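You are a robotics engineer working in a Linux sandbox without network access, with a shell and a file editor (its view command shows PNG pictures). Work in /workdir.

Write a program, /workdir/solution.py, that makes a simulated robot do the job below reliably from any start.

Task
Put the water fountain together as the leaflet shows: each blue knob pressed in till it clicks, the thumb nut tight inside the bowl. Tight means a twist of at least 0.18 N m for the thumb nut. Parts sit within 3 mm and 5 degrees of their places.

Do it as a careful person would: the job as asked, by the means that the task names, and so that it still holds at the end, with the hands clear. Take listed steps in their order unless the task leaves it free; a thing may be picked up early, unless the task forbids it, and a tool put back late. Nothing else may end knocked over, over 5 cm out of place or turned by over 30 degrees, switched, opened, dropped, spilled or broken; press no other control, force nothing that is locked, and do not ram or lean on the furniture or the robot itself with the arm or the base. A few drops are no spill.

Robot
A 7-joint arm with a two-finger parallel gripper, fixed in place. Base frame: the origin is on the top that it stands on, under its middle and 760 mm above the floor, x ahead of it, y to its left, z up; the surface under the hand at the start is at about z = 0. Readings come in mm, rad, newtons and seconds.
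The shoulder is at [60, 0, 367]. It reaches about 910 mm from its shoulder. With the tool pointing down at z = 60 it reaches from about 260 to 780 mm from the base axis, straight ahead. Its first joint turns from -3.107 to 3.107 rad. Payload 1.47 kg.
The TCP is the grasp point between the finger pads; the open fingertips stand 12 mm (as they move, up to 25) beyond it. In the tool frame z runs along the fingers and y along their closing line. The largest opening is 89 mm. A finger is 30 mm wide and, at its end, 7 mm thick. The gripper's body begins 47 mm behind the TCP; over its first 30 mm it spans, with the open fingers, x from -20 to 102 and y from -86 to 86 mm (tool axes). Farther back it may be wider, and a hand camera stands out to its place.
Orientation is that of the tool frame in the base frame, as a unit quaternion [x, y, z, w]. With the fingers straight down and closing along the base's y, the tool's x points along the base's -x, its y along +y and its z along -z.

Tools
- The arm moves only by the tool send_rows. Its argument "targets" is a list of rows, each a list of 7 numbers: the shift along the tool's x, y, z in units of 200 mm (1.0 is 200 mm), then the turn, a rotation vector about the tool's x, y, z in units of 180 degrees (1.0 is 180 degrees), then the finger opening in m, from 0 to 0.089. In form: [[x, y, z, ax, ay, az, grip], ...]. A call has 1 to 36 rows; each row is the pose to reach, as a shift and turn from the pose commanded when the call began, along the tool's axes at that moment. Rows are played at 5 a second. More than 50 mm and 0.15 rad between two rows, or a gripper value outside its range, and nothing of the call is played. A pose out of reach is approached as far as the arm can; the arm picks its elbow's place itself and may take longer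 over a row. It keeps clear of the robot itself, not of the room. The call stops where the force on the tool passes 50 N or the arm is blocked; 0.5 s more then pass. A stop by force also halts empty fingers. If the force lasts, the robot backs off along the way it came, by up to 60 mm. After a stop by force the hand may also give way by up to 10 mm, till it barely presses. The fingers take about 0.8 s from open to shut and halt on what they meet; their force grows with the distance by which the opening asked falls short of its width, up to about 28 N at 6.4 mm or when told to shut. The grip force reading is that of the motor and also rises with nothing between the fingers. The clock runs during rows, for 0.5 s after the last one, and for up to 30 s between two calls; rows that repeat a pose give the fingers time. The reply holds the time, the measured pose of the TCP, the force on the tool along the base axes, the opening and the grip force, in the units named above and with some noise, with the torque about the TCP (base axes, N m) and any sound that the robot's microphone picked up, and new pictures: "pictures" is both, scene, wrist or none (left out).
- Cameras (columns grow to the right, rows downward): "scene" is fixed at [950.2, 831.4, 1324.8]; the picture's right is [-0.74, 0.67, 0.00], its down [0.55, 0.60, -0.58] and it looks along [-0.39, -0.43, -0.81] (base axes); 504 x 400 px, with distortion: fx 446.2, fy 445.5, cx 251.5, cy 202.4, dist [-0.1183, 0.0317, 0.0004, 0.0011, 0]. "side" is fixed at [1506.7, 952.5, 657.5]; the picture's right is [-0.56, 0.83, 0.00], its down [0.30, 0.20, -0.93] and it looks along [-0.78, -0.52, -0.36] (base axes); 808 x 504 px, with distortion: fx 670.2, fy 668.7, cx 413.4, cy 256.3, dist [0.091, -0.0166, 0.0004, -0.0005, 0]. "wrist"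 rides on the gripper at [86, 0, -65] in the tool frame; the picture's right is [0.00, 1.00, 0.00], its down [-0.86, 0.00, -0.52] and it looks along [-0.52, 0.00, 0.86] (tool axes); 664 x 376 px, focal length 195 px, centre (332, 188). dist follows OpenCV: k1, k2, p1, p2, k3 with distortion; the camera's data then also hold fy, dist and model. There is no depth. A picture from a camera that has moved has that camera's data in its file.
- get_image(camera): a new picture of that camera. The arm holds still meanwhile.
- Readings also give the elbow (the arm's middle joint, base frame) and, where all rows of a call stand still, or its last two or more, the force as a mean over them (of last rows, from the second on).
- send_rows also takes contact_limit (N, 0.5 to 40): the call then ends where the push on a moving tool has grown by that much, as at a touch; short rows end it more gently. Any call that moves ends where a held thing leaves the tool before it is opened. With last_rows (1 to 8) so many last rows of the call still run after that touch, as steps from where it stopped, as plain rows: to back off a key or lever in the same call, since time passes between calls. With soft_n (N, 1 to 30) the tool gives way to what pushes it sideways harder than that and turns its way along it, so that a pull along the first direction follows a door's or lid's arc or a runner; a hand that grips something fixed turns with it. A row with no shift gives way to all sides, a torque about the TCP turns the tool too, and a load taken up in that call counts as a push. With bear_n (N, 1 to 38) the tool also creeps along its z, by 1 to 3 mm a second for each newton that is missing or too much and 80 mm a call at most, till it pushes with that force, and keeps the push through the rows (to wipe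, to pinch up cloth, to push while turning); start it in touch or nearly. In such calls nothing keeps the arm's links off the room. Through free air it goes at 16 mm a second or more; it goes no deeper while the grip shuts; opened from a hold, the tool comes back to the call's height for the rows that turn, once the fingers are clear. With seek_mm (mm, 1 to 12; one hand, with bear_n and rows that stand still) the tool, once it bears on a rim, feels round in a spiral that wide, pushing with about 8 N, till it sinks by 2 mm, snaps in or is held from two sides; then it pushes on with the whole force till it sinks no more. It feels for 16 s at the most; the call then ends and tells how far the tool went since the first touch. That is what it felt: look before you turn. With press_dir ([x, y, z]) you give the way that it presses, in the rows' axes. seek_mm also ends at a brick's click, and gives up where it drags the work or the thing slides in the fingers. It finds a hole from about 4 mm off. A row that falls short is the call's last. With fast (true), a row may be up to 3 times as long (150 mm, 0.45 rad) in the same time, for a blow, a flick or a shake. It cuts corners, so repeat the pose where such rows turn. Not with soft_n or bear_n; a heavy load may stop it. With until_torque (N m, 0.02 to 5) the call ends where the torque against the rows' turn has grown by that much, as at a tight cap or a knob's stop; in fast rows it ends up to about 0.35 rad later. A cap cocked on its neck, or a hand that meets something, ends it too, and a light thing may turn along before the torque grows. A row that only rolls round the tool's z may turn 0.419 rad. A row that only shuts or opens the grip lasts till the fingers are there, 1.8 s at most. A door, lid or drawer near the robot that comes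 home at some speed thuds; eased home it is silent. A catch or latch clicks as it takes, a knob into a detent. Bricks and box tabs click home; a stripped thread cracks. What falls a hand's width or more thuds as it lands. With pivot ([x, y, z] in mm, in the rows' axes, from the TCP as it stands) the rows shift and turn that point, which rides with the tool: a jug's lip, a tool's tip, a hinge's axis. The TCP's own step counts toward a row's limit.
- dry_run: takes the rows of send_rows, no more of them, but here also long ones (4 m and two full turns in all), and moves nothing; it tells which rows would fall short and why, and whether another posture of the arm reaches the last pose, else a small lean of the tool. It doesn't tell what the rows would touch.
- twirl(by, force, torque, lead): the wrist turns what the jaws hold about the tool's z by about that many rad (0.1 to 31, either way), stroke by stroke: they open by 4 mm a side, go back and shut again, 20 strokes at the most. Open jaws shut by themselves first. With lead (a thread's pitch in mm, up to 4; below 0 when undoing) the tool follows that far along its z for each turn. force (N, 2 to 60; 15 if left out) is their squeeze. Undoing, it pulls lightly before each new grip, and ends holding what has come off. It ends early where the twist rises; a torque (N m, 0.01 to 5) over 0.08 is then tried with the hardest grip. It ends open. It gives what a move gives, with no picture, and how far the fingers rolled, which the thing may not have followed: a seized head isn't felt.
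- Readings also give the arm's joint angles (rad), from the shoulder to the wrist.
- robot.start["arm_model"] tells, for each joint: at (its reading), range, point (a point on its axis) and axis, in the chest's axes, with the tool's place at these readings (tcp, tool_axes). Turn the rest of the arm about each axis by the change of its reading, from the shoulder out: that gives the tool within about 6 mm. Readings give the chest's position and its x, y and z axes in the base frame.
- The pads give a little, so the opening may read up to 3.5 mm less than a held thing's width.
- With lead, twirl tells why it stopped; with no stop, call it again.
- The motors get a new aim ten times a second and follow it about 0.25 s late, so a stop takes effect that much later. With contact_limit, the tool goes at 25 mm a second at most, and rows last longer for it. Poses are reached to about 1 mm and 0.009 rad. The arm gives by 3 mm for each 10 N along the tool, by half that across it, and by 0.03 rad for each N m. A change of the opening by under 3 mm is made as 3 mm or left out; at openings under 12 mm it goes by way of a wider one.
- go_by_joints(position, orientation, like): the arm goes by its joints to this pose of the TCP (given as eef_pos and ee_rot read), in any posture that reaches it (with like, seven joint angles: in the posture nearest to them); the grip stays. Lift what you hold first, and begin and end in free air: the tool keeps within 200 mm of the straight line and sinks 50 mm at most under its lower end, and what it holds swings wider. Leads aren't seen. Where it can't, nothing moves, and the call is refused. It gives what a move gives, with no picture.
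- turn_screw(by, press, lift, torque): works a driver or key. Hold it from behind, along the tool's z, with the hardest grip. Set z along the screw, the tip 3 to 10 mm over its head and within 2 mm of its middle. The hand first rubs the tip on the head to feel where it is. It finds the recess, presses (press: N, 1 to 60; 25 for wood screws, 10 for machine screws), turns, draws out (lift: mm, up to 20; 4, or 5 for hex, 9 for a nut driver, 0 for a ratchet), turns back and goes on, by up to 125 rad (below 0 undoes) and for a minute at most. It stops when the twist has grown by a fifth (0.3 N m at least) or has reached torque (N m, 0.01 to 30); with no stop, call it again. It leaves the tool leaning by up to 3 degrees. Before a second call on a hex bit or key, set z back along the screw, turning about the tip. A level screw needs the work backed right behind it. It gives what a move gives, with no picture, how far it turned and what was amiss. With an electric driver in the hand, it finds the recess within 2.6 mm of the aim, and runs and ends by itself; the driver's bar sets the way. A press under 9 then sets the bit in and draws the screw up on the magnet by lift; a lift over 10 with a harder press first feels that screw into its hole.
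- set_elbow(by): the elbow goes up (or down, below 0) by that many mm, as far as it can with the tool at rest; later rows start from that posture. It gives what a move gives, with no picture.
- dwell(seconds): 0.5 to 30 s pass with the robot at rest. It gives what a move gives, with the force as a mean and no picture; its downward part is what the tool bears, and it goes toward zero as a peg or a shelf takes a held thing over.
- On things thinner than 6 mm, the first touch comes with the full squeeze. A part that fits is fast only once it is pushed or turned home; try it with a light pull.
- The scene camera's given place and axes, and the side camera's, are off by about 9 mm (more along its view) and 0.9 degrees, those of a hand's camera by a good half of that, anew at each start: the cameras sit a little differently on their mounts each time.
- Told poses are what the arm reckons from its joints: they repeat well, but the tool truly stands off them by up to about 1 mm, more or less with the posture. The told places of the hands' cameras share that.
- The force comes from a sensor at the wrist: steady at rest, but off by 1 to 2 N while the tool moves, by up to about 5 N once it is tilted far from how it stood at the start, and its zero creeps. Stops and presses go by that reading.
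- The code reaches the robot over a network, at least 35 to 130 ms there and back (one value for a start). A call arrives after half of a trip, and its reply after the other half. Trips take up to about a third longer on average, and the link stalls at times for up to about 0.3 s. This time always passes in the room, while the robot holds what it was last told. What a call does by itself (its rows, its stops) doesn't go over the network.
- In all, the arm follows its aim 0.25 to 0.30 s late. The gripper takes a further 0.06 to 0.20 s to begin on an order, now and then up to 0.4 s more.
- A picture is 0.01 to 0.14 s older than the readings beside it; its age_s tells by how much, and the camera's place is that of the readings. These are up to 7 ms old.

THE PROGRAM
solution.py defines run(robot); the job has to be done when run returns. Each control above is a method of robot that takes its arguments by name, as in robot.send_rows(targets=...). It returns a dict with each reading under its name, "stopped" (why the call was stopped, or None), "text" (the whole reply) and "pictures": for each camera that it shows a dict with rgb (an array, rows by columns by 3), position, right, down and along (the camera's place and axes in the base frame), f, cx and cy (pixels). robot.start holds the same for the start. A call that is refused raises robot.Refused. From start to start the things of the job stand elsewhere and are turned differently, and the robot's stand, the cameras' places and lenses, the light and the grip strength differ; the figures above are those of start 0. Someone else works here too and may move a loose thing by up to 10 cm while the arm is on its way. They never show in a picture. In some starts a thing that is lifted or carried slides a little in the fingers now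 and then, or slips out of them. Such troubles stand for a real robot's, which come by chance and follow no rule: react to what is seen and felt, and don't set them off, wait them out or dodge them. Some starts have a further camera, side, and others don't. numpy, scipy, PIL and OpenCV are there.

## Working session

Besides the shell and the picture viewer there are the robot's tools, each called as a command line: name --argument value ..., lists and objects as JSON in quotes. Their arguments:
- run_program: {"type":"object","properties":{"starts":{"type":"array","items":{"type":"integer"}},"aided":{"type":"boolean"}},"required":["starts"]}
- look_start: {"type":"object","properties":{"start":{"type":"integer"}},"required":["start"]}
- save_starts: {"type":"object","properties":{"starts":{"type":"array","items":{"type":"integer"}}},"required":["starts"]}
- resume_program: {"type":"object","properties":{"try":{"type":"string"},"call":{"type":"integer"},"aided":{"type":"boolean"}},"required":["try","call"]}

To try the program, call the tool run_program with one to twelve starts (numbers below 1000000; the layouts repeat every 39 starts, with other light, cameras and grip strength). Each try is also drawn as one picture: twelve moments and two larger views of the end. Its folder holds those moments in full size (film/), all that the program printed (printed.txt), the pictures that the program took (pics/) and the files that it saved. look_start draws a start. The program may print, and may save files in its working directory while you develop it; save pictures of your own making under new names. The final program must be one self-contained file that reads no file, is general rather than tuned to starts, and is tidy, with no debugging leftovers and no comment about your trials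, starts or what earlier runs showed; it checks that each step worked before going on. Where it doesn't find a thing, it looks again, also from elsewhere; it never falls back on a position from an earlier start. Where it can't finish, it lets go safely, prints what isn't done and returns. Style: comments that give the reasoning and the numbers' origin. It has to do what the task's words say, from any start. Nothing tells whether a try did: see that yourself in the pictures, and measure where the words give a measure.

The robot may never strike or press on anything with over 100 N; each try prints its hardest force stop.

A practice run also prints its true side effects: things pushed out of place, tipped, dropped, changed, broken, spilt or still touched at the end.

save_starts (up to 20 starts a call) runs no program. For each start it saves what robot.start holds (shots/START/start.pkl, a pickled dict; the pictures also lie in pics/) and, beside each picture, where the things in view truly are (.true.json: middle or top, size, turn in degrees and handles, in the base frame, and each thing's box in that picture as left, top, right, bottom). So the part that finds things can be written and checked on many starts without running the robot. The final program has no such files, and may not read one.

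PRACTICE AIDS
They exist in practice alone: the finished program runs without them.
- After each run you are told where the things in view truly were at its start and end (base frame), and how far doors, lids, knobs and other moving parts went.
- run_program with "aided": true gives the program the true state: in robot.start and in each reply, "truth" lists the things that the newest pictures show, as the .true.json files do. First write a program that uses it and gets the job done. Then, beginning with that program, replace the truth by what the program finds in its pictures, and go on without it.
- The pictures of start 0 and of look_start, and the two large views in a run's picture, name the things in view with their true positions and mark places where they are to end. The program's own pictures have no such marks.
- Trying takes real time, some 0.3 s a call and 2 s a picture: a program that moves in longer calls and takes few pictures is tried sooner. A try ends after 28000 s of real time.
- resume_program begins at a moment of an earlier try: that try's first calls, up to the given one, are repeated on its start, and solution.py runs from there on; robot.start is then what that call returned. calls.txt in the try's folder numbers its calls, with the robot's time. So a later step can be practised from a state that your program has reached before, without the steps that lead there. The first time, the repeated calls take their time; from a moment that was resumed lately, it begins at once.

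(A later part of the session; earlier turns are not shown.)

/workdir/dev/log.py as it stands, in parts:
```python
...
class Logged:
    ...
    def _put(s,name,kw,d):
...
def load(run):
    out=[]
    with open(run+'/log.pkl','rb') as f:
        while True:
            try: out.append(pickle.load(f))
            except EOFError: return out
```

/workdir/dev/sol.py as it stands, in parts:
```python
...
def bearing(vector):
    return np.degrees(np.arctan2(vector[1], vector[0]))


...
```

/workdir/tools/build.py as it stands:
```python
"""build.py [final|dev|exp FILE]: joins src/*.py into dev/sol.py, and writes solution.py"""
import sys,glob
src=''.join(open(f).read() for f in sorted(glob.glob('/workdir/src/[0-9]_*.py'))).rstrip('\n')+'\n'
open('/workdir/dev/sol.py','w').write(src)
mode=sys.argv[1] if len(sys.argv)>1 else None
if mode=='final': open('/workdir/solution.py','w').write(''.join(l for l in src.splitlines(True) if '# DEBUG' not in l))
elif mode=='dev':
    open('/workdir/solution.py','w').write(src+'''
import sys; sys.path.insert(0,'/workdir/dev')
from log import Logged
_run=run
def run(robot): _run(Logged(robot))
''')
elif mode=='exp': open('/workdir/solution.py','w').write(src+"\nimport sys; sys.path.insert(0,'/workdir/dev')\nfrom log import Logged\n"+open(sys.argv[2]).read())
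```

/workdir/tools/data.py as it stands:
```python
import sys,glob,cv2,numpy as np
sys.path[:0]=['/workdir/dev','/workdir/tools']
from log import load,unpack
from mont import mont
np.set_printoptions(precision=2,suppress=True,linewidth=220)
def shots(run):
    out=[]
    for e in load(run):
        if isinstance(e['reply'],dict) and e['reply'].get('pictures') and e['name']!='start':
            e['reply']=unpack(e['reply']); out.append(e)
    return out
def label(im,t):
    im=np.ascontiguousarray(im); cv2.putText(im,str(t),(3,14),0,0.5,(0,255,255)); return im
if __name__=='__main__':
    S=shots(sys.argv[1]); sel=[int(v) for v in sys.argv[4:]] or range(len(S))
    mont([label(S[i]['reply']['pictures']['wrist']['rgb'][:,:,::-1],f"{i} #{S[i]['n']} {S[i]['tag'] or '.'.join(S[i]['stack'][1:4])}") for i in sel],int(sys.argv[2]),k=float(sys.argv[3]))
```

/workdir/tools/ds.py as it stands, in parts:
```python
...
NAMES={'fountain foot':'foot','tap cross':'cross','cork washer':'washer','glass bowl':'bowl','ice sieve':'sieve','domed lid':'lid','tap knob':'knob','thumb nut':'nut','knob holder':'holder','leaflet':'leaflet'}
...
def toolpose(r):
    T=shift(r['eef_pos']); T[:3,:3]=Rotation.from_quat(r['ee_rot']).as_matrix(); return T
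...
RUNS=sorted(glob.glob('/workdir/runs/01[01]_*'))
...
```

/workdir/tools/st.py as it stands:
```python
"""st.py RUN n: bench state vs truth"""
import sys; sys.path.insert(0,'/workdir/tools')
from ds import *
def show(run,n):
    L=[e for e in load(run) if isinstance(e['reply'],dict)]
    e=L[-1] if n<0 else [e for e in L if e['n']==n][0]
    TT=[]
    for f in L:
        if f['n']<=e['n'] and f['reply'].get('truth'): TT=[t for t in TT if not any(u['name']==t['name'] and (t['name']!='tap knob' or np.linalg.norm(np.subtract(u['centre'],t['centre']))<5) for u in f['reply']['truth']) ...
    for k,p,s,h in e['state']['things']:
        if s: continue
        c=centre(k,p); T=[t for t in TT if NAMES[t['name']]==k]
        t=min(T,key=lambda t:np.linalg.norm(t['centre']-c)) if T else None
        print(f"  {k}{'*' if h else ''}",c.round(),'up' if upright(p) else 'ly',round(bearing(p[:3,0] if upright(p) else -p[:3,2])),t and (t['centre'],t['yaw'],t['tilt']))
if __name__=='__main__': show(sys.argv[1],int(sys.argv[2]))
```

run_program --starts '[100,103,104,107]' --aided true

```text
start 100: the program ran to its end; ended at 851 s after 438 calls; force stops 0; side effects: none; picture: runs/019_start100/film.png
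truly, at the start (base frame, mm): fountain foot middle [378.0, 100.0, 80.0], turned 86.0 degrees; tap cross middle [473.0, -104.0, 19.0], turned 161.0 degrees; cork washer middle [390.0, -275.0, 4.0], turned 20.0 degrees; glass bowl middle [245.0, -230.0, 38.0], turned 90.0 degrees; ice sieve middle [385.0, 425.0, 16.0], turned 90.0 degrees; domed lid middle [430.0, 262.0, 33.0], turned 90.0 degrees; tap knob middle [293.0, 226.0, 12.0], turned -59.0 degrees; tap knob middle [404.0, 531.0, 12.0], turned 130.0 degrees; tap knob middle [340.0, 328.0, 12.0], turned 2.0 degrees; tap knob middle [290.0, 299.0, 12.0], turned -176.0 degrees; thumb nut middle [289.0, -333.0, 16.0], turned 79.0 degrees; knob holder middle [263.0, 413.0, 10.0], turned -179.0 degrees
truly, at the end (base frame, mm): fountain foot middle [378.0, 100.0, 80.0], turned 86.0 degrees; tap cross middle [378.0, 100.0, 118.0], turned 176.0 degrees; cork washer middle [379.0, 99.0, 141.0], turned 106.0 degrees; glass bowl middle [377.0, 100.0, 182.0], turned -138.0 degrees; ice sieve middle [378.0, 100.0, 220.0], turned 42.0 degrees; domed lid middle [379.0, 100.0, 248.0], turned 87.0 degrees; tap knob middle [385.0, 191.0, 142.0], turned 23.0 degrees; tap knob middle [286.0, 107.0, 142.0], turned 72.0 degrees; tap knob middle [371.0, 8.0, 142.0], turned -64.0 degrees; tap knob middle [470.0, 93.0, 142.0], turned 31.0 degrees; thumb nut middle [378.0, 100.0, 174.0], turned -32.0 degrees
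 near cross [0.62 0.52]
 over cross 0.2 1.3 0.28
 released 0.9 0.34
 sockets 0.31
 near knob [0.5  0.52]
 over knob -2.7 -3.5 0.14
 snap 14
 sockets 0.33
 near knob [0.62 0.56]
 over knob -1.6 -2.3 0.07
 snap 14
 sockets 0.31
 near knob [0.56 0.52]
 over knob -2.4 -2.9 0.09
 snap 22
 sockets 0.27
 near knob [0.36 0.31]
 sockets 0.27
 near knob [0.59 0.64]
 over knob -2.8 -2.9 0.1
 snap 26
 near washer [0.71 0.71]
 over washer -0.4 -0.3 0.48
 released -0.1 0.47
 near bowl [0.6  0.55]
 over bowl 0.1 -0.7 0.13
 released -0.0 0.34
 near nut [0.73 0.74]
 near nut [0.75 0.68]
 over nut -0.3 1.0 0.51
 twists [0.   0.15 0.28 0.21 0.17 0.18 0.13 0.03 0.12 0.24 0.32 0.43]
 released 0.4 0.58
 near sieve [0.82 0.78]
 over sieve 0.2 1.2 0.4
 released 1.4 0.38
 near lid [0.56 0.49]
 over lid -0.0 -0.3 0.21
 released -0.5 0.28
The fountain is put together.

start 103: the program ran to its end; ended at 859 s after 415 calls; force stops 0; side effects: none; picture: runs/019_start103/film.png
truly, at the start (base frame, mm): fountain foot middle [344.0, 50.0, 80.0], turned 92.0 degrees; tap cross middle [389.0, -160.0, 19.0], turned 139.0 degrees; cork washer middle [239.0, -399.0, 4.0], turned 97.0 degrees; glass bowl middle [195.0, -280.0, 38.0], turned 90.0 degrees; ice sieve middle [328.0, 379.0, 16.0], turned 90.0 degrees; domed lid middle [332.0, 218.0, 33.0], turned 85.0 degrees; tap knob middle [205.0, 522.0, 12.0], turned -173.0 degrees; tap knob middle [352.0, 493.0, 12.0], turned 129.0 degrees; tap knob middle [204.0, 145.0, 12.0], turned -5.0 degrees; tap knob middle [309.0, 511.0, 12.0], turned 45.0 degrees; thumb nut middle [319.0, -353.0, 16.0], turned -63.0 degrees
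truly, at the end (base frame, mm): fountain foot middle [344.0, 50.0, 80.0], turned 92.0 degrees; tap cross middle [345.0, 50.0, 118.0], turned -178.0 degrees; cork washer middle [344.0, 50.0, 141.0], turned -111.0 degrees; glass bowl middle [344.0, 50.0, 182.0], turned -162.0 degrees; ice sieve middle [345.0, 50.0, 220.0], turned 33.0 degrees; domed lid middle [344.0, 49.0, 248.0], turned 42.0 degrees; tap knob middle [348.0, -42.0, 142.0], turned -13.0 degrees; tap knob middle [437.0, 53.0, 142.0], turned 5.0 degrees; tap knob middle [253.0, 47.0, 142.0], turned 125.0 degrees; tap knob middle [341.0, 142.0, 142.0], turned 33.0 degrees; thumb nut middle [344.0, 50.0, 174.0], turned -40.0 degrees
 near cross [0.64 0.47]
 over cross 0.1 2.4 0.38
 released 2.3 0.41
 sockets 0.33
 near knob [0.35 0.  ]
 replan knob
 sockets 0.34
 near knob [0.43 0.48]
 over knob -2.5 -3.0 0.1
 snap 26
 sockets 0.32
 near knob [0.43 0.43]
 over knob -3.0 -2.7 0.11
 snap 26
 sockets 0.32
 near knob [0.33 0.3 ]
 sockets 0.31
 near knob [0.42 0.47]
 over knob -3.1 -2.3 0.08
 snap 18
 sockets 0.3
 near knob [0.51 0.4 ]
 sockets 0.3
 near knob [0.52 0.55]
 over knob 5.7 6.5 0.18
 over knob -3.3 -1.9 0.1
 snap 14
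 near washer [0.71 0.71]
 over washer 0.7 -0.5 0.43
 released -0.9 0.45
 near bowl [0.58 0.59]
 over bowl 1.0 -0.1 0.17
 released -0.2 0.2
 near nut [0.54 0.66]
 near nut [0.75 0.7 ]
 over nut 0.2 0.9 0.52
 twists [0.   0.32 0.34]
 released 0.1 0.68
 near sieve [0.71 0.6 ]
 over sieve 0.1 2.7 0.29
 released 2.5 0.22
 near lid [0.54 0.44]
 over lid -0.2 9.1 0.16
 released 1.0 0.22
The fountain is put together.

start 104: the program ran to its end; ended at 1092 s after 567 calls; force stops 0; side effects: none; picture: runs/019_start104/film.png
truly, at the start (base frame, mm): fountain foot middle [392.0, 197.0, 80.0], turned 86.0 degrees; tap cross middle [415.0, 0.0, 19.0], turned 135.0 degrees; cork washer middle [349.0, -202.0, 4.0], turned 128.0 degrees; glass bowl middle [268.0, -50.0, 38.0], turned 78.0 degrees; ice sieve middle [385.0, 525.0, 16.0], turned 90.0 degrees; domed lid middle [430.0, 362.0, 33.0], turned 90.0 degrees; tap knob middle [289.0, 647.0, 12.0], turned -73.0 degrees; tap knob middle [337.0, 362.0, 12.0], turned -51.0 degrees; tap knob middle [287.0, 351.0, 12.0], turned 45.0 degrees; tap knob middle [294.0, 473.0, 12.0], turned -119.0 degrees; thumb nut middle [310.0, -278.0, 16.0], turned 141.0 degrees
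truly, at the end (base frame, mm): fountain foot middle [393.0, 196.0, 80.0], turned 83.0 degrees; tap cross middle [394.0, 197.0, 118.0], turned 173.0 degrees; cork washer middle [394.0, 197.0, 141.0], turned -120.0 degrees; glass bowl middle [394.0, 196.0, 182.0], turned 26.0 degrees; ice sieve middle [394.0, 197.0, 220.0], turned 60.0 degrees; domed lid middle [393.0, 197.0, 248.0], turned 100.0 degrees; tap knob middle [302.0, 208.0, 142.0], turned 143.0 degrees; tap knob middle [405.0, 288.0, 142.0], turned 83.0 degrees; tap knob middle [383.0, 105.0, 142.0], turned 8.0 degrees; tap knob middle [485.0, 185.0, 142.0], turned -51.0 degrees; thumb nut middle [393.0, 196.0, 174.0], turned -116.0 degrees
 near cross [0.69 0.53]
 over cross 16.9 18.0 0.36
 over cross -0.4 1.2 0.33
 released 1.7 0.44
 sockets 0.35
 near knob [0.38 0.35]
 over knob -2.0 -0.3 0.03
 snap 14
 sockets 0.31
 near knob [0.46 0.49]
 over knob -2.6 -1.6 0.11
 snap 18
 sockets 0.31
 near knob [0.34 0.26]
 sockets 0.31
 near knob [0.54 0.54]
 over knob -2.6 -2.0 0.1
 snap 26
 sockets 0.29
 near knob [0.3  0.22]
 sockets 0.3
 near knob [0.49 0.59]
 replan knob
 sockets 0.3
 near knob [0.52 0.55]
 over knob -2.5 10.2 0.07
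 snap 18
 near washer [0.69 0.69]
 over washer 21.6 20.8 0.67
 over washer -0.3 -1.6 0.45
 released 0.2 0.4
 near bowl [0.55 0.52]
 over bowl -0.0 -0.2 0.11
 released 0.4 0.24
 near nut [0.62 0.68]
 near nut [0.72 0.74]
 over nut -0.1 1.1 0.59
 twists [ 0.    0.05  0.09  0.12  0.15  0.19  0.23  0.22  0.12  0.09  0.16  0.07
  0.03  0.04  0.11 -0.03  0.01 -0.1  -0.05  0.08]
 twists [0.   0.15 0.43]
 released 0.3 0.58
 near sieve [0.71 0.62]
 over sieve 6.7 7.0 0.23
 over sieve -0.4 1.3 0.34
 released 1.4 0.35
 near lid [0.5  0.41]
 over lid -0.2 1.0 0.2
 released 0.9 0.26
The fountain is put together.

start 107: the program ran to its end; ended at 1028 s after 491 calls; force stops 0; side effects: none; picture: runs/019_start107/film.png
truly, at the start (base frame, mm): fountain foot middle [400.0, 140.0, 80.0], turned 90.0 degrees; tap cross middle [409.0, -62.0, 19.0], turned 136.0 degrees; cork washer middle [237.0, -287.0, 4.0], turned 25.0 degrees; glass bowl middle [262.0, -145.0, 38.0], turned 74.0 degrees; ice sieve middle [385.0, 475.0, 16.0], turned 90.0 degrees; domed lid middle [430.0, 312.0, 33.0], turned 90.0 degrees; tap knob middle [314.0, 366.0, 12.0], turned 42.0 degrees; tap knob middle [265.0, 253.0, 12.0], turned -64.0 degrees; tap knob middle [290.0, 310.0, 12.0], turned -50.0 degrees; tap knob middle [300.0, 424.0, 11.0], turned -16.0 degrees; thumb nut middle [367.0, -291.0, 16.0], turned 48.0 degrees
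truly, at the end (base frame, mm): fountain foot middle [400.0, 140.0, 80.0], turned 90.0 degrees; tap cross middle [400.0, 139.0, 118.0], turned 179.0 degrees; cork washer middle [400.0, 139.0, 141.0], turned 146.0 degrees; glass bowl middle [400.0, 139.0, 182.0], turned 44.0 degrees; ice sieve middle [401.0, 139.0, 220.0], turned 45.0 degrees; domed lid middle [400.0, 138.0, 248.0], turned 75.0 degrees; tap knob middle [308.0, 140.0, 142.0], turned 83.0 degrees; tap knob middle [401.0, 231.0, 142.0], turned 72.0 degrees; tap knob middle [399.0, 47.0, 142.0], turned -32.0 degrees; tap knob middle [492.0, 138.0, 142.0], turned 74.0 degrees; thumb nut middle [400.0, 140.0, 174.0], turned -157.0 degrees
 near cross [0.6  0.48]
 over cross 16.7 18.5 0.34
 over cross -0.1 0.4 0.28
 released 1.7 0.34
 sockets 0.31
 near knob [0.43 0.5 ]
 over knob -3.3 -2.3 0.05
 snap 14
 sockets 0.3
 near knob [0.36 0.4 ]
 over knob -2.7 -1.3 0.1
 snap 18
 sockets 0.3
 replan knob
 sockets 0.3
 near knob [0.29 0.31]
 over knob 1.8 3.9 0.03
 snap 22
 sockets 0.28
 near knob [0.39 0.34]
 sockets 0.28
 near knob [0.49 0.58]
 over knob 4.7 6.3 0.14
 over knob -2.0 -0.5 0.1
 snap 26
 near washer [0.66 0.67]
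 over washer 21.5 21.7 0.49
 over washer 0.2 0.7 0.33
 released 0.3 0.39
 near bowl [0.48 0.48]
 over bowl 3.2 -0.2 0.21
 released 0.7 0.33
 near nut [0.53 0.62]
 near nut [0.41 0.46]
With the nut: a part slipped out of the fingers.
 near nut [0.81 0.71]
 near nut [0.74 0.75]
 near nut [0.69 0.72]
 over nut 2.6 4.3 0.47
 over nut -0.4 1.5 0.51
 twists [0.   0.19 0.3  0.27 0.25 0.38]
 released 1.3 0.48
 near sieve [0.71 0.59]
 over sieve -0.7 1.5 0.38
 released 1.8 0.36
 near lid [0.45 0.4 ]
 over lid -0.6 1.5 0.17
 released 1.8 0.27
The fountain is put together.
```

```bash
cd /workdir && cat > tools/foot.py <<'EOF'
"""foot.py RUNS: when the foot truly moved"""
import sys; sys.path.insert(0,'/workdir/tools')
from ds import *
for run in sorted(glob.glob(sys.argv[1])):
    last=None; out=[]; ln=0
    for e in load(run):
        r=e['reply']
        if not isinstance(r,dict) or not r.get('pictures'): continue
        for t in r.get('truth') or []:
            if NAMES[t['name']]=='foot':
                c=np.r_[t['centre'][:2],t['yaw']]
                if last is not None and np.abs(c-last).max()>=1: out.append(f"{ln}-{e['n']}:{'.'.join(e['stack'][-4:-2])}{(c-last).round(1)}")
                last=c; ln=e['n']
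    print(run[-12:],*out)
EOF
python tools/foot.py 'runs/01[89]_*'; python tools/tr.py runs/019_start104 330 400 nut | grep -v 'tighten.twist' | cut -c1-330 | head -70
```

```text
018_start100
018_start101
018_start102 55-57:settle.arrived[0. 0. 1.] 408-411:settle.arrived[ 1. -1.  0.]
018_start103
018_start104
018_start105 297-319:step.seat[ 0.  0. -1.]
018_start106
018_start107
019_start100
019_start103
019_start104 291-294:settle.arrived[1. 0. 0.] 363-520:step.fasten[ 0. -1. -3.]
019_start107
330 601s take.line.send {'contact_limit': 6} [ 327.  -256.5   64.7] F [-1.1  1.4  0.7] w 40.8  
331 602s take.look.send  [ 327.  -256.5   64.9] F [-1.   1.5  0.7] w 40.8  nut[-0.5 -0.8  0.5] t93
332 603s take.line.send  [ 327.  -256.5   64.8] F [-1.2  1.3  0.5] w 40.8  
333 605s take.line.send {'contact_limit': 6} [ 327.5 -256.9   30.3] F [-1.4  1.7  0.4] w 40.8  
334 607s take.jaws.send  [ 327.5 -256.8   30.2] F [-1.2  1.5  0.4] w 30.0  
335 609s step.line.send  [ 327.  -256.8  134.9] F [-1.1  1.2 -0.5] w 30.0  
336 610s travel.line.send  [ 327.3 -257.   165.6] F [-1.2  1.3 -0.6] w 30.0  
337 612s lower.go.travel  [ 351.7 -263.3  160.8] F [-1.   1.6 -0.7] w 30.0  
338 613s lower.go.travel  [ 393.3 -249.   150.2] F [-1.3  0.9 -1.3] w 30.0  
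339 615s lower.go.travel  [ 453.6 -228.5  148.1] F [ 0.   0.  -1.2] w 30.0  
340 616s lower.go.travel  [ 524.9 -215.4  164.7] F [ 1.  -0.8 -1.2] w 30.0  
341 617s travel.line.send  [ 525.5 -215.2  155.8] F [ 0.9 -0.7 -1.3] w 30.0  
342 618s lower.look.send  [ 525.1 -214.9  155.3] F [ 0.7 -0.7 -1.4] w 30.0  *nut[ 0.4 -0.2 -0.6] t1
343 626s lower.line.send {'contact_limit': 4} [ 525.3 -215.    51.4] F [ 0.4 -1.1  0. ] w 30.0 stopped in row 36: the force on the tool changed by as much as was asked; the commanded pose now lies on the row's line, as far along as the tool got 
344 628s release.jaws.send  [ 525.3 -215.    51.3] F [ 0.5 -0.8 -0.2] w 41.2  
345 630s release.line.send  [ 525.  -214.3  156. ] F [ 0.4 -0.6 -0.7] w 41.2  
346 632s take.go.travel  [ 522.2 -218.6  141.8] F [ 0.1  0.6 -0.4] w 41.2  
347 633s take.go.travel  [ 519.2 -199.5  158.6] F [-0.1  0.9  0. ] w 41.2  
348 634s take.jaws.send  [ 519.3 -199.6  158.6] F [-0.1  1.  -0. ] w 44.0  
349 635s take.look.send  [ 519.3 -199.6  158.6] F [-0.1  1.  -0. ] w 44.0  nut[0.  0.  0.5] t0
350 636s take.line.send  [ 519.3 -199.6  158.6] F [0.1 0.9 0.1] w 44.0  
351 640s take.line.send {'contact_limit': 6} [ 519.6 -199.7   88.5] F [0.  0.5 0.1] w 44.0  
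352 640s take.look.send  [ 519.6 -199.7   88.6] F [0.  0.6 0.1] w 44.0  nut[-0.  -0.1  0.5] t0
353 642s take.line.send  [ 520.7 -199.2   88.9] F [-0.2  0.5  0.2] w 44.0  
354 644s take.line.send {'contact_limit': 6} [ 520.2 -200.    53.9] F [-0.4  0.6 -0.1] w 44.0  
355 645s take.jaws.send  [ 520.3 -200.    53.8] F [-0.4  0.8  0.2] w 29.6  
356 647s step.line.send  [ 520.2 -199.8  158.5] F [ 0.2  0.7 -1.9] w 29.6  
357 649s travel.line.send  [ 520.  -199.7  188.4] F [-0.2  0.5 -1.2] w 29.6  
358 650s lower.go.travel  [663.9  40.2 176.7] F [-0.4  0.8 -1.3] w 29.6  
359 653s lower.go.travel  [394.  197.3 313.5] F [-0.1  0.8 -0.9] w 29.6  
360 654s lower.look.send  [393.8 197.5 313. ] F [-0.   0.7 -1. ] w 29.6  *nut[ 0.1 -0.5  0.2] t0
361 662s lower.line.send {'contact_limit': 4} [392.9 196.9 211.1] F [-2.1 -0.2 -0.8] w 29.2 stopped in row 36: the force on the tool changed by as much as was asked; the commanded pose now lies on the row's line, as far along as the tool got 
362 664s settle.press.send {'bear_n': 4} [392.9 196.9 211.1] F [-4.2 -1.5  3. ] w 29.2  
363 665s arrived.look.send  [392.9 196.9 211.1] F [-4.5 -1.6  3.6] w 29.2  *nut[0.1 0.1 0.1] t0
364 716s fasten.screw.twirl {'by': 12.566370614359172, 'force': 20, 'torque': 0.25, 'lead': 1.25} [392.7 196.8 207.7] F [-0.   0.9  0.2] w 44.4 fingers rolled: 12.566 | strokes: 6 
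365 767s fasten.screw.twirl {'by': 12.566370614359172, 'force': 20, 'torque': 0.25, 'lead': 1.25} [393.  197.2 205.1] F [-0.2  0.9  0.2] w 44.0 fingers rolled: 12.566 | strokes: 6 
366 819s fasten.screw.twirl {'by': 12.566370614359172, 'force': 20, 'torque': 0.25, 'lead': 1.25} [391.8 196.6 201.8] F [-0.1  0.6 -0.1] w 44.0 fingers rolled: 12.566 | strokes: 6 
367 831s fasten.screw.twirl {'by': 12.566370614359172, 'force': 20, 'torque': 0.25, 'lead': 1.25} [392.1 196.6 201.7] F [ 0.2  1.  -0.2] w 44.0 fingers rolled: 0.0 | strokes: 2 | stopped: the twist at the wrist rose to the torque asked for 
368 832s tighten.jaws.send  [392.1 196.7 201.7] F [ 0.2  0.9 -0.1] w 28.8  
369 834s screw.tighten.send  [392.2 196.7 201.7] F [0.6 0.5 0.2] w 28.8  
376 841s screw.tighten.send  [392.2 196.7 201.7] F [0.3 0.2 0.3] w 28.8  
383 848s screw.tighten.send  [392.2 196.7 201.7] F [0.3 0.  0.3] w 28.8  
390 855s screw.tighten.send  [392.2 196.7 201.6] F [0.3 0.1 0.3] w 29.2  
397 862s screw.tighten.send  [392.2 196.7 201.6] F [0.5 0.1 0.2] w 29.2  
```

```bash
cd /workdir && cat > tools/nut.py <<'EOF'
"""nut.py RUN: the tightening"""
import sys; sys.path.insert(0,'/workdir/tools')
from ds import *
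for run in sorted(glob.glob(sys.argv[1])):
    print(run); acc=[]
    for e in load(run):
        r=e['reply']
        if not isinstance(r,dict) or 'screw' not in e['stack']: continue
        if e['name']=='twirl': print('  twirl',r['fingers rolled'],r.get('strokes'),r['stopped'],'M',r['moment'],'z',r['eef_pos'][2],'w',r['width'])
        elif 'twist' in e['stack']:
            acc.append(r['moment'][2])
            if len(acc)==6:
                print(f"    yaw {bearing(toolpose(r)[:3,0]):.1f} w {r['width']} ff {r['finger_force']} M {np.mean(acc):.2f} sd {np.std(acc):.2f} F {r['contact_force']}"); acc=[]
EOF
python tools/nut.py 'runs/019_start10[04]'
```

```text
runs/019_start100
  twirl 12.566 5 None M [0.02, -0.02, 0.03] z 208.6 w 44.7
  twirl 12.566 5 None M [0.02, -0.02, 0.03] z 206.3 w 44.7
  twirl 12.566 5 None M [0.02, -0.03, 0.02] z 204.0 w 44.7
  twirl 0.017 2 the twist at the wrist rose to the torque asked for M [0.01, -0.02, 0.02] z 203.8 w 44.7
    yaw 1.0 w 30.0 ff 27.9 M 0.15 sd 0.02 F [-0.2, -0.3, 1.2]
    yaw -0.8 w 30.0 ff 27.8 M 0.28 sd 0.08 F [-0.3, -0.3, 0.5]
    yaw -3.0 w 30.0 ff 27.5 M 0.21 sd 0.05 F [-1.9, 0.2, 0.9]
    yaw -4.9 w 29.6 ff 28.4 M 0.17 sd 0.06 F [0.3, 0.0, 0.6]
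    yaw -7.2 w 29.6 ff 28.0 M 0.18 sd 0.07 F [-0.1, -0.4, 0.5]
    yaw -9.2 w 29.6 ff 27.8 M 0.13 sd 0.08 F [1.3, -0.7, 1.0]
    yaw -11.4 w 29.2 ff 27.9 M 0.03 sd 0.08 F [-0.6, 0.1, 0.9]
    yaw -13.0 w 29.2 ff 27.9 M 0.11 sd 0.04 F [0.1, -0.3, 1.0]
    yaw -14.8 w 28.8 ff 28.1 M 0.24 sd 0.07 F [0.3, 0.0, 0.9]
    yaw -16.8 w 28.8 ff 27.7 M 0.32 sd 0.09 F [-0.3, -0.4, 1.7]
    yaw -18.6 w 29.2 ff 28.1 M 0.43 sd 0.02 F [-0.7, -0.7, 1.1]
runs/019_start104
  twirl 12.566 6 None M [-0.13, -0.02, 0.0] z 207.7 w 44.4
  twirl 12.566 6 None M [-0.14, -0.05, 0.0] z 205.1 w 44.0
  twirl 12.566 6 None M [-0.08, -0.01, -0.01] z 201.8 w 44.0
  twirl 0.0 2 the twist at the wrist rose to the torque asked for M [-0.1, 0.03, -0.01] z 201.7 w 44.0
    yaw 27.5 w 28.8 ff 27.6 M 0.05 sd 0.10 F [-0.1, 0.9, 0.2]
    yaw 25.7 w 28.8 ff 27.4 M 0.09 sd 0.13 F [-0.1, 0.5, 0.1]
    yaw 23.8 w 29.2 ff 27.8 M 0.12 sd 0.14 F [-0.3, 0.6, 0.2]
    yaw 21.6 w 29.2 ff 27.9 M 0.15 sd 0.19 F [0.1, -0.2, 0.3]
    yaw 19.8 w 29.2 ff 27.8 M 0.19 sd 0.08 F [0.2, 1.3, 0.1]
    yaw 17.6 w 29.2 ff 27.7 M 0.23 sd 0.14 F [0.4, 1.0, 0.3]
    yaw 15.6 w 29.6 ff 27.6 M 0.22 sd 0.17 F [0.1, 0.5, 0.4]
    yaw 13.6 w 29.6 ff 27.9 M 0.12 sd 0.17 F [0.5, 0.5, 0.0]
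    yaw 11.7 w 29.6 ff 28.2 M 0.09 sd 0.14 F [0.2, 0.9, 0.0]
    yaw 9.5 w 29.6 ff 27.5 M 0.16 sd 0.09 F [-0.3, 0.8, 0.1]
    yaw 7.5 w 30.0 ff 27.7 M 0.07 sd 0.15 F [0.0, 0.8, 0.3]
    yaw 5.4 w 30.0 ff 27.8 M 0.03 sd 0.18 F [0.4, 0.9, 0.1]
    yaw 3.6 w 29.6 ff 27.9 M 0.04 sd 0.15 F [-0.7, 1.7, 0.4]
    yaw 1.5 w 29.6 ff 27.5 M 0.11 sd 0.16 F [-0.4, 1.7, 0.5]
    yaw -0.7 w 29.6 ff 27.9 M -0.03 sd 0.10 F [0.2, 1.3, 0.3]
    yaw -2.8 w 29.6 ff 27.8 M 0.01 sd 0.13 F [-0.3, 0.6, 0.2]
    yaw -5.0 w 29.2 ff 27.3 M -0.10 sd 0.13 F [-0.3, 2.2, 0.3]
    yaw -6.8 w 29.2 ff 28.1 M -0.05 sd 0.19 F [0.0, 1.3, 0.3]
    yaw -8.5 w 28.8 ff 27.6 M 0.07 sd 0.14 F [0.7, 1.4, 0.2]
  twirl 0.017 2 the twist at the wrist rose to the torque asked for M [-0.16, 0.03, -0.01] z 200.6 w 44.0
    yaw -12.6 w 28.8 ff 27.4 M 0.15 sd 0.14 F [0.4, -0.1, 0.8]
    yaw -14.4 w 29.2 ff 27.7 M 0.43 sd 0.07 F [0.1, 0.7, 0.7]
```

```bash
cd /workdir && cat tools/slips.py; python tools/slips.py 'runs/01[789]_*'
```

```text
"""slips.py RUNGLOB: where slips happened and where the part ended"""
import sys; sys.path.insert(0,'/workdir/tools')
from ds import *
for run in sorted(r for a in sys.argv[1:] for r in glob.glob(a)):
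    L=[e for e in load(run) if isinstance(e['reply'],dict)]
    for i,e in enumerate(L):
        r=e['reply']
        if 'left the tool' in r['text'] or 'thud' in r['text']:
            h=[t for t in e['state']['things'] if t[3]]
            print(run[5:],e['n'],f"{r['t']:.0f}s",'.'.join(e['stack'][-3:]),[t[0] for t in h],'from',L[i-1]['reply']['eef_pos'],'at',r['eef_pos'],[l[:60] for l in r['text'].split('\n') if l.startswith(('heard','stopped'))])
            if h:
                k=h[0][0]
                for f in L[i+1:i+60]:
                    T=[t for t in f['reply'].get('truth') or [] if NAMES[t['name']]==k and np.linalg.norm(np.subtract(t['centre'][:2],r['eef_pos'][:2]))<250]
                    if T and f['reply'].get('pictures'): print('    then',f['n'],[(t['centre'],t['tilt']) for t in T]); break
017_start2 402 792s take.line.send ['sieve'] from [385.1, 474.5, 36.8] at [384.8, 474.2, 121.3] ['stopped in row 6: the held thing left the tool; the commande']
    then 407 [([382.0, 480.0, 16.0], 0)]
018_start101 377 776s take.line.send ['lid'] from [429.7, 260.7, 71.2] at [430.0, 260.8, 176.6] ['stopped in row 7: the held thing left the tool; the commande']
    then 381 [([447.0, 242.0, 33.0], 0)]
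018_start106 255 446s take.line.send ['bowl'] from [324.7, -134.6, 79.7] at [325.0, -133.9, 150.9] ['stopped in row 5: the held thing left the tool; the commande']
    then 260 [([276.0, -122.0, 38.0], 0)]
018_start107 460 817s take.line.send ['nut'] from [617.0, 57.4, 27.7] at [617.6, 57.6, 133.0] ['stopped in row 7: the held thing left the tool; the commande']
019_start107 320 578s step.line.send ['nut'] from [519.4, -241.2, 30.3] at [520.1, -241.4, 135.4] ['heard: thud', 'stopped in row 7: the held thing left the tool; the commande']
    then 325 [([522.0, -234.0, 16.0], 93)]
```

```bash
cd /workdir && cat > dev/inject.py <<'EOF'
"""Drops parts on purpose (development only) to exercise the recovery."""
import sys, numpy as np
from log import Logged
class Dropping(Logged):
    def __init__(s,robot,plan):
        super().__init__(robot); s.plan=dict(plan); s.legs=0
    def __getattr__(s,name):
        inner=Logged.__getattr__(s,name)
        def call(**kw):
            fr=sys._getframe(1); st=[]; B=None
            while fr and fr.f_code.co_name!='run':
                st.append(fr.f_code.co_name); o=fr.f_locals.get('self'); fr=fr.f_back
                o=getattr(o,'bench',o)
                if type(o).__name__=='Bench': B=o
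            if B and B.held and B.held.kind in s.plan and 'bring' in st:
                ph=s.plan[B.held.kind]
                s.legs+= name=='go_by_joints'
                if (ph=='hover' and kw.get('contact_limit')==4) or (name=='go_by_joints' and ph==s.legs) or (kw.get('contact_limit')==4):
                    print('INJECT',B.held.kind,ph,np.round(s.last['eef_pos'])); del s.plan[B.held.kind]
                    w=min(s.last['width']+9,89)/1000
                    s._r.send_rows(targets=[[0,0,0,0,0,0,w]]*4); s.n+=1
                    d=s._r.send_rows(targets=[[0,0,0,0,0,0,0]]*2); s.n+=1; s._put('inject',{},d); s.last=d
                    return d
            else: s.legs=0
            return inner(**kw)
        return call
EOF
cat > /tmp/inj1.py <<'EOF'
from inject import Dropping
_run=run
def run(robot): _run(Dropping(robot,{'cross':'hover','knob':'hover','washer':'hover','bowl':'hover','sieve':'hover','lid':'hover'}))
EOF
python tools/build.py exp /tmp/inj1.py
```

```text
(no output)
```

run_program --starts '[119,129]' --aided true

```text
start 119: the program ran to its end; ended at 1061 s after 629 calls; force stops 0; side effects: none; picture: runs/020_start119/film.png
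truly, at the start (base frame, mm): fountain foot middle [381.0, 150.0, 80.0], turned 94.0 degrees; tap cross middle [424.0, -53.0, 19.0], turned 151.0 degrees; cork washer middle [382.0, -336.0, 4.0], turned -137.0 degrees; glass bowl middle [245.0, -180.0, 38.0], turned 90.0 degrees; ice sieve middle [385.0, 475.0, 16.0], turned 90.0 degrees; domed lid middle [423.0, 323.0, 33.0], turned 94.0 degrees; tap knob middle [296.0, 346.0, 12.0], turned 47.0 degrees; tap knob middle [297.0, 298.0, 12.0], turned -175.0 degrees; tap knob middle [382.0, 591.0, 12.0], turned -15.0 degrees; tap knob middle [329.0, 579.0, 12.0], turned 14.0 degrees; thumb nut middle [232.0, -362.0, 16.0], turned 125.0 degrees; knob holder middle [260.0, 490.0, 10.0], turned 180.0 degrees; leaflet middle [83.0, 635.0, 133.0], turned 78.0 degrees
truly, at the end (base frame, mm): fountain foot middle [381.0, 150.0, 80.0], turned 94.0 degrees; tap cross middle [381.0, 151.0, 118.0], turned -176.0 degrees; cork washer middle [381.0, 150.0, 141.0], turned -52.0 degrees; glass bowl middle [245.0, -180.0, 38.0], turned 90.0 degrees; ice sieve middle [385.0, 475.0, 16.0], turned 90.0 degrees; domed lid middle [423.0, 323.0, 33.0], turned 94.0 degrees; tap knob middle [289.0, 143.0, 142.0], turned 93.0 degrees; tap knob middle [388.0, 59.0, 142.0], turned -41.0 degrees; tap knob middle [373.0, 242.0, 142.0], turned 31.0 degrees; tap knob middle [472.0, 158.0, 142.0], turned -37.0 degrees; thumb nut middle [232.0, -362.0, 16.0], turned 125.0 degrees; leaflet middle [83.0, 635.0, 133.0], turned 78.0 degrees; knob holder middle [260.0, 490.0, 10.0], turned 180.0 degrees
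 near cross [0.67 0.5 ]
INJECT cross hover [381. 150. 229.]
With the cross: a part slipped out of the fingers.
 near cross [0.43 0.42]
 over cross 1.2 1.6 0.29
 released 1.4 0.34
 sockets 0.38
 near knob [0.45 0.43]
With the knob: the fingers closed to 0 mm on the knob.
 sockets 0.35
 near knob [0.44 0.46]
INJECT knob hover [404.  50. 208.]
With the knob: a part slipped out of the fingers.
 sockets 0.32
 near knob [0.54 0.53]
 over knob -2.6 -2.1 0.1
 snap 14
 sockets 0.36
 near knob [0.52 0.56]
 over knob -1.9 -2.9 0.03
 snap 14
 sockets 0.33
 near knob [0.4  0.31]
 over knob 5.4 4.0 0.17
 over knob -2.3 -3.1 0.04
 snap 14
 sockets 0.32
With the knob: the hand did not get down to the knob.
 sockets 0.29
 near knob [0.5  0.53]
 over knob 6.4 6.4 0.12
 over knob -0.2 0.3 0.07
 snap 18
 near washer [0.7  0.71]
INJECT washer hover [382. 151. 223.]
With the washer: a part slipped out of the fingers.
 replan washer
 replan washer
 replan washer
 replan washer
 replan washer
 replan washer
 replan washer
 replan washer
 replan washer
 replan washer
With the washer: the fingers cannot get at the washer.
Not done: the washer, bowl, nut, sieve, lid still to go on.

start 129: the program ran to its end; ended at 1165 s after 669 calls; force stops 0; side effects: none; picture: runs/020_start129/film.png
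truly, at the start (base frame, mm): fountain foot middle [394.0, 103.0, 80.0], turned 92.0 degrees; tap cross middle [475.0, -128.0, 19.0], turned 153.0 degrees; cork washer middle [271.0, -183.0, 4.0], turned 99.0 degrees; glass bowl middle [261.0, -357.0, 38.0], turned 11.0 degrees; ice sieve middle [368.0, 450.0, 16.0], turned 94.0 degrees; domed lid middle [430.0, 262.0, 33.0], turned 90.0 degrees; tap knob middle [334.0, 331.0, 12.0], turned 70.0 degrees; tap knob middle [256.0, 293.0, 12.0], turned 66.0 degrees; tap knob middle [359.0, 566.0, 12.0], turned -8.0 degrees; tap knob middle [312.0, 591.0, 12.0], turned -7.0 degrees; thumb nut middle [394.0, -345.0, 16.0], turned -19.0 degrees; knob holder middle [260.0, 440.0, 10.0], turned 180.0 degrees; leaflet middle [43.0, 526.0, 133.0], turned 70.0 degrees
truly, at the end (base frame, mm): fountain foot middle [395.0, 103.0, 80.0], turned 92.0 degrees; tap cross middle [394.0, 103.0, 118.0], turned -177.0 degrees; cork washer middle [395.0, 102.0, 141.0], turned -86.0 degrees; glass bowl middle [261.0, -357.0, 38.0], turned 11.0 degrees; ice sieve middle [368.0, 450.0, 16.0], turned 94.0 degrees; domed lid middle [430.0, 262.0, 33.0], turned 90.0 degrees; tap knob middle [399.0, 11.0, 142.0], turned -51.0 degrees; tap knob middle [389.0, 195.0, 142.0], turned 91.0 degrees; tap knob middle [303.0, 98.0, 142.0], turned -9.0 degrees; tap knob middle [486.0, 108.0, 142.0], turned -162.0 degrees; thumb nut middle [394.0, -345.0, 16.0], turned -19.0 degrees; knob holder middle [260.0, 440.0, 10.0], turned 180.0 degrees; leaflet middle [43.0, 526.0, 133.0], turned 70.0 degrees
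 near cross [0.63 0.46]
INJECT cross hover [393. 103. 230.]
With the cross: a part slipped out of the fingers.
 near cross [0.4  0.41]
 over cross 1.6 1.3 0.31
 released 1.6 0.35
 sockets 0.35
 near knob [0.49 0.48]
With the knob: a part slipped out of the fingers.
 sockets 0.31
 near knob [0.42 0.39]
INJECT knob hover [410.  -1. 206.]
With the knob: a part slipped out of the fingers.
 sockets 0.32
 near knob [0.41 0.35]
 over knob -2.4 -1.8 0.05
 snap 10
 sockets 0.31
 near knob [0.38 0.33]
 over knob -2.0 -1.0 0.08
 snap 22
 sockets 0.31
 near knob [0.48 0.52]
 over knob -3.3 -1.7 0.06
 snap 26
 sockets 0.27
 near knob [0.37 0.34]
 sockets 0.28
 near knob [0.57 0.63]
 over knob -2.6 -1.5 0.08
 snap 26
 near washer [0.66 0.7 ]
INJECT washer hover [393. 104. 223.]
With the washer: a part slipped out of the fingers.
 replan washer
 replan washer
 replan washer
 replan washer
 replan washer
 replan washer
 replan washer
 replan washer
 replan washer
With the washer: the fingers cannot get at the washer.
 replan washer
Not done: the washer, bowl, nut, sieve, lid still to go on.
```

```bash
cd /workdir && python - <<'EOF'
import sys; sys.path.insert(0,'/workdir/tools')
from ds import *
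run='runs/020_start119'
L=[e for e in load(run) if isinstance(e['reply'],dict)]
last=None
for e in L:
    k='.'.join(e['stack'][1:4])
    if k!=last: print(e['n'],k,end=' | ')
    last=k
EOF
```

```text
0  | 1 survey.tour.look_from | 24 survey.find_foot.look_from | 39 step.take.go | 41 step.take.jaws | 42 step.take.look | 43 step.take.line | 45 step.take.look | 46 step.take.line | 48 step.take.jaws | 49 step.line.send | 50 step.bring.lower | 54 let_go.jaws.send | 55 let_go.line.send | 56 survey.tour.look_from | 75 survey.find_foot.look_from | 95 survey.tour.look_from | 131 step.take.go | 132 step.take.jaws | 133 step.take.look | 134 step.take.line | 136 step.take.look | 137 step.take.line | 139 step.take.jaws | 140 step.fasten.settle | 142 step.fasten.release | 144 step.fasten.look | 145 step.fasten.line | 146 step.find_sockets.look_from | 149 step.take.go | 153 step.take.jaws | 154 step.take.look | 155 step.take.line | 157 step.take.look | 158 step.take.line | 160 step.take.jaws | 161 let_go.jaws.send | 162 let_go.line.send | 163 survey.tour.look_from | 181 step.find_sockets.look_from | 184 step.take.go | 188 step.take.jaws | 189 step.take.look | 190 step.take.line | 192 step.take.look | 193 step.take.line | 195 step.take.jaws | 196 step.line.send | 197 step.bring.lower | 204 let_go.jaws.send | 205 let_go.line.send | 206 survey.tour.look_from | 225 step.find_sockets.look_from | 228 step.take.go | 234 step.take.jaws | 235 step.take.look | 236 step.take.line | 238 step.take.look | 239 step.take.line | 241 step.take.jaws | 242 step.line.send | 243 step.bring.lower | 249 step.fasten.settle | 251 step.fasten.click | 253 step.fasten.release | 255 step.fasten.line | 256 step.find_sockets.look_from | 263 step.take.go | 265 step.take.jaws | 266 step.take.look | 267 step.take.line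 | 269 step.take.look | 270 step.take.line | 272 step.take.jaws | 273 step.line.send | 274 step.bring.lower | 282 step.fasten.settle | 284 step.fasten.click | 286 step.fasten.release | 288 step.fasten.line | 289 step.find_sockets.look_from | 296 step.take.go | 301 step.take.jaws | 302 step.take.look | 303 step.take.line | 305 step.take.look | 306 step.take.line | 308 step.take.jaws | 309 step.line.send | 310 step.bring.lower | 316 step.fasten.settle | 320 step.fasten.click | 322 step.fasten.release | 324 step.fasten.line | 325 step.find_sockets.look_from | 330 step.take.go | 332 step.take.jaws | 333 step.take.look | 334 step.take.line | 336 let_go.jaws.send | 337 let_go.line.send | 338 survey.tour.look_from | 359 step.find_sockets.look_from | 362 step.take.go | 364 step.take.jaws | 365 step.take.look | 366 step.take.line | 368 step.take.look | 369 step.take.line | 371 step.take.jaws | 372 step.line.send | 373 step.bring.lower | 381 step.fasten.settle | 385 step.fasten.click | 388 step.fasten.release | 390 step.fasten.line | 391 step.take.go | 395 step.take.jaws | 396 step.take.look | 397 step.take.line | 399 step.take.look | 400 step.take.line | 402 step.take.jaws | 403 step.line.send | 404 step.bring.lower | 409 let_go.jaws.send | 410 let_go.line.send | 411 survey.tour.look_from | 446 step.take.go | 447 step.take.jaws | 448 step.take.look | 449 step.take.go | 450 step.take.jaws | 451 step.take.look | 452 step.take.go | 453 step.take.jaws | 454 step.take.look | 455 survey.tour.look_from | 490 step.take.go | 494 step.take.jaws | 495 step.take.look | 496 step.take.go | 500 step.take.jaws | 501 step.take.look | 502 step.take.go | 503 step.take.jaws | 504 step.take.look | 505 survey.tour.look_from | 540 step.take.go | 544 step.take.jaws | 545 step.take.look | 546 step.take.go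 | 547 step.take.jaws | 548 step.take.look | 549 survey.tour.look_from | 584 step.take.go | 588 step.take.jaws | 589 step.take.look | 590 survey.tour.look_from | 625 step.take.go | 626 step.take.jaws | 627 step.take.look | 628 let_go.jaws.send | 629 let_go.line.send | 
```

```bash
cd /workdir && R=runs/020_start119; python tools/tr.py $R 153 161 knob | cut -c1-420; echo; python tools/tr.py $R 330 336 knob | cut -c1-420; echo; python tools/tr.py $R 446 454 washer | cut -c1-300; python tools/st.py $R 446;python tools/st.py $R 449; cat tools/kv.py
```

```text
153 276s jaws.send.call  [313.7 571.4 134.5] F [ 0.2  0.4 -0.1] w 34.7  
154 277s look.send.call  [313.7 571.4 134.5] F [ 0.2  0.4 -0.1] w 34.7  knob[-0.4 -0.   0.7] t90 knob[-0.3  0.7  0.7] t90 knob[-0.6  0.1  0.7] t90 knob[-0.   0.2  0.7] t90
155 278s line.send.call  [313.1 572.8 134.4] F [ 0.4  0.5 -0.1] w 34.3  
156 281s line.send.call {'contact_limit': 6} [313.2 572.9  64.5] F [0.2 0.3 0. ] w 34.3  
157 282s look.send.call  [313.  572.8  64.5] F [ 0.2  0.4 -0. ] w 34.3  knob[0.1 0.2 0.7] t90 knob[-0.3  0.7  0.7] t90 knob[-0.6  0.1  0.7] t90 knob[-0.1  0.2  0.7] t90
158 283s line.send.call  [313.  573.1  64.6] F [ 0.3  0.5 -0.3] w 34.3  
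159 285s line.send.call {'contact_limit': 6} [312.7 573.6  29.6] F [ 0.3  0.5 -0.3] w 34.3  
160 287s jaws.send.call  [312.7 573.6  29.6] F [ 0.2  0.5 -0.3] w 0.0  
161 288s jaws.send.call  [312.7 573.6  29.6] F [ 0.2  0.5 -0.3] w 8.2  

330 567s go.travel.call  [321.6  27.1 223. ] F [-0.5  1.2 -0.4] w 34.3  
331 569s line.send.call  [321.4  26.8 132.6] F [-0.8  0.9 -0.6] w 34.3  
332 570s jaws.send.call  [321.7  26.9 132.6] F [-0.4  1.1 -0.6] w 34.3  
333 571s look.send.call  [321.7  26.9 132.7] F [-0.4  1.  -0.6] w 34.3  knob[-1.5 -0.5 -0. ] t0 knob[-0.5 -0.2  0.7] t90 knob[-0.1  0.2 -0. ] t0 knob[-0.9 -1.  -0. ] t0
334 572s line.send.call  [321.7  26.9 132.6] F [-0.4  1.3 -0.7] w 34.3  
335 573s line.send.call {'contact_limit': 6} [321.8  27.  114.9] F [-0.7 -0.1  1. ] w 34.3 stopped in row 2: the force on the tool changed by as much as was asked; the commanded pose now lies on the row's line, as far along as the tool got 
336 575s jaws.send.call  [322.   26.6 114.8] F [-0.7 -0.2  0.6] w 42.5  

446 762s go.travel.call  [257.5 573.1 130.8] F [-0.3  1.3 -0.1] w 8.2  
447 763s jaws.send.call  [258.2 573.6 130.6] F [-0.2  1.5 -0.4] w 55.8  
448 764s look.send.call  [258.2 573.6 130.6] F [-0.2  1.5 -0.4] w 55.8  
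449 766s go.travel.call  [260.2 449.9 130.7] F [-0.2  1.2  0.1] w 55.8  
450 767s jaws.send.call  [260.2 449.8 130.5] F [-0.3  1.2  0. ] w 55.8  
451 768s look.send.call  [260.2 449.9 130.5] F [-0.3  1.2 -0. ] w 55.8  
452 769s go.travel.call  [259.4 396.9 130.3] F [-0.2  1.5 -0.3] w 55.8  
453 770s jaws.send.call  [259.4 397.3 130.2] F [-0.2  1.4 -0.2] w 55.8  
454 771s look.send.call  [259.4 397.3 130.2] F [-0.2  1.4 -0.2] w 55.8  
  leaflet [177. 613.   0.] up 78 ([83.0, 635.0, 133.0], 78.0, 0)
  lid [424. 324.  33.] up 0 ([423.0, 323.0, 33.0], 94.0, 0)
  bowl [ 245. -179.   38.] up 0 ([245.0, -180.0, 38.0], 90.0, 0)
  sieve [386. 475.  16.] up 0 ([385.0, 475.0, 16.0], 90.0, 0)
  washer [258. 574.   4.] up 0 ([381.0, 150.0, 141.0], -52.0, 0)
  nut [ 232. -360.   16.] ly -144 ([232.0, -362.0, 16.0], 125.0, 93)
  holder [261. 490.  10.] up 91 ([260.0, 490.0, 10.0], 180.0, 0)
  leaflet [177. 613.   0.] up 78 ([83.0, 635.0, 133.0], 78.0, 0)
  lid [424. 324.  33.] up 0 ([423.0, 323.0, 33.0], 94.0, 0)
  bowl [ 245. -179.   38.] up 0 ([245.0, -180.0, 38.0], 90.0, 0)
  sieve [386. 475.  16.] up 0 ([385.0, 475.0, 16.0], 90.0, 0)
  nut [ 232. -360.   16.] ly -144 ([232.0, -362.0, 16.0], 125.0, 93)
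  holder [261. 435.  10.] up 91 ([260.0, 490.0, 10.0], 180.0, 0)
  washer [260. 450.   4.] up 0 ([381.0, 150.0, 141.0], -52.0, 0)
"""kv.py RUN kind x y lo hi [half]: crops round a place in all views, with the state's pose after the view"""
import sys; sys.path.insert(0,'/workdir/tools')
from ds import *
def crops(run,kind,x,y,lo,hi,half=35,steep=.7,size=220,z=12):
    L=[e for e in load(run) if isinstance(e['reply'],dict)]; ims=[]; X=np.array([x,y,z],float)
    for v in jviews(run,lo,hi):
        if not v.shows(X[None])[0] or v.steepness(X[None])[0]<steep: continue
        nxt=[e for e in L if e['n']>v.n]; st=(nxt[0] if nxt else L[-1])['state']
        P=[p for k,p,s,h in st['things'] if k==kind and not s]
        p=min(P,key=lambda p:np.linalg.norm(centre(kind,p)-X)) if P else shift(0,0,-999)
        ims.append(label(overlay(v,looks(kind,p),p,X,half,size),f'{run[-3:]} {v.n} {v.stack[-2]}'))
    return ims
if __name__=='__main__':
    a=sys.argv; mont(crops(a[1],a[2],*map(int,a[3:]))[:24],6)
```

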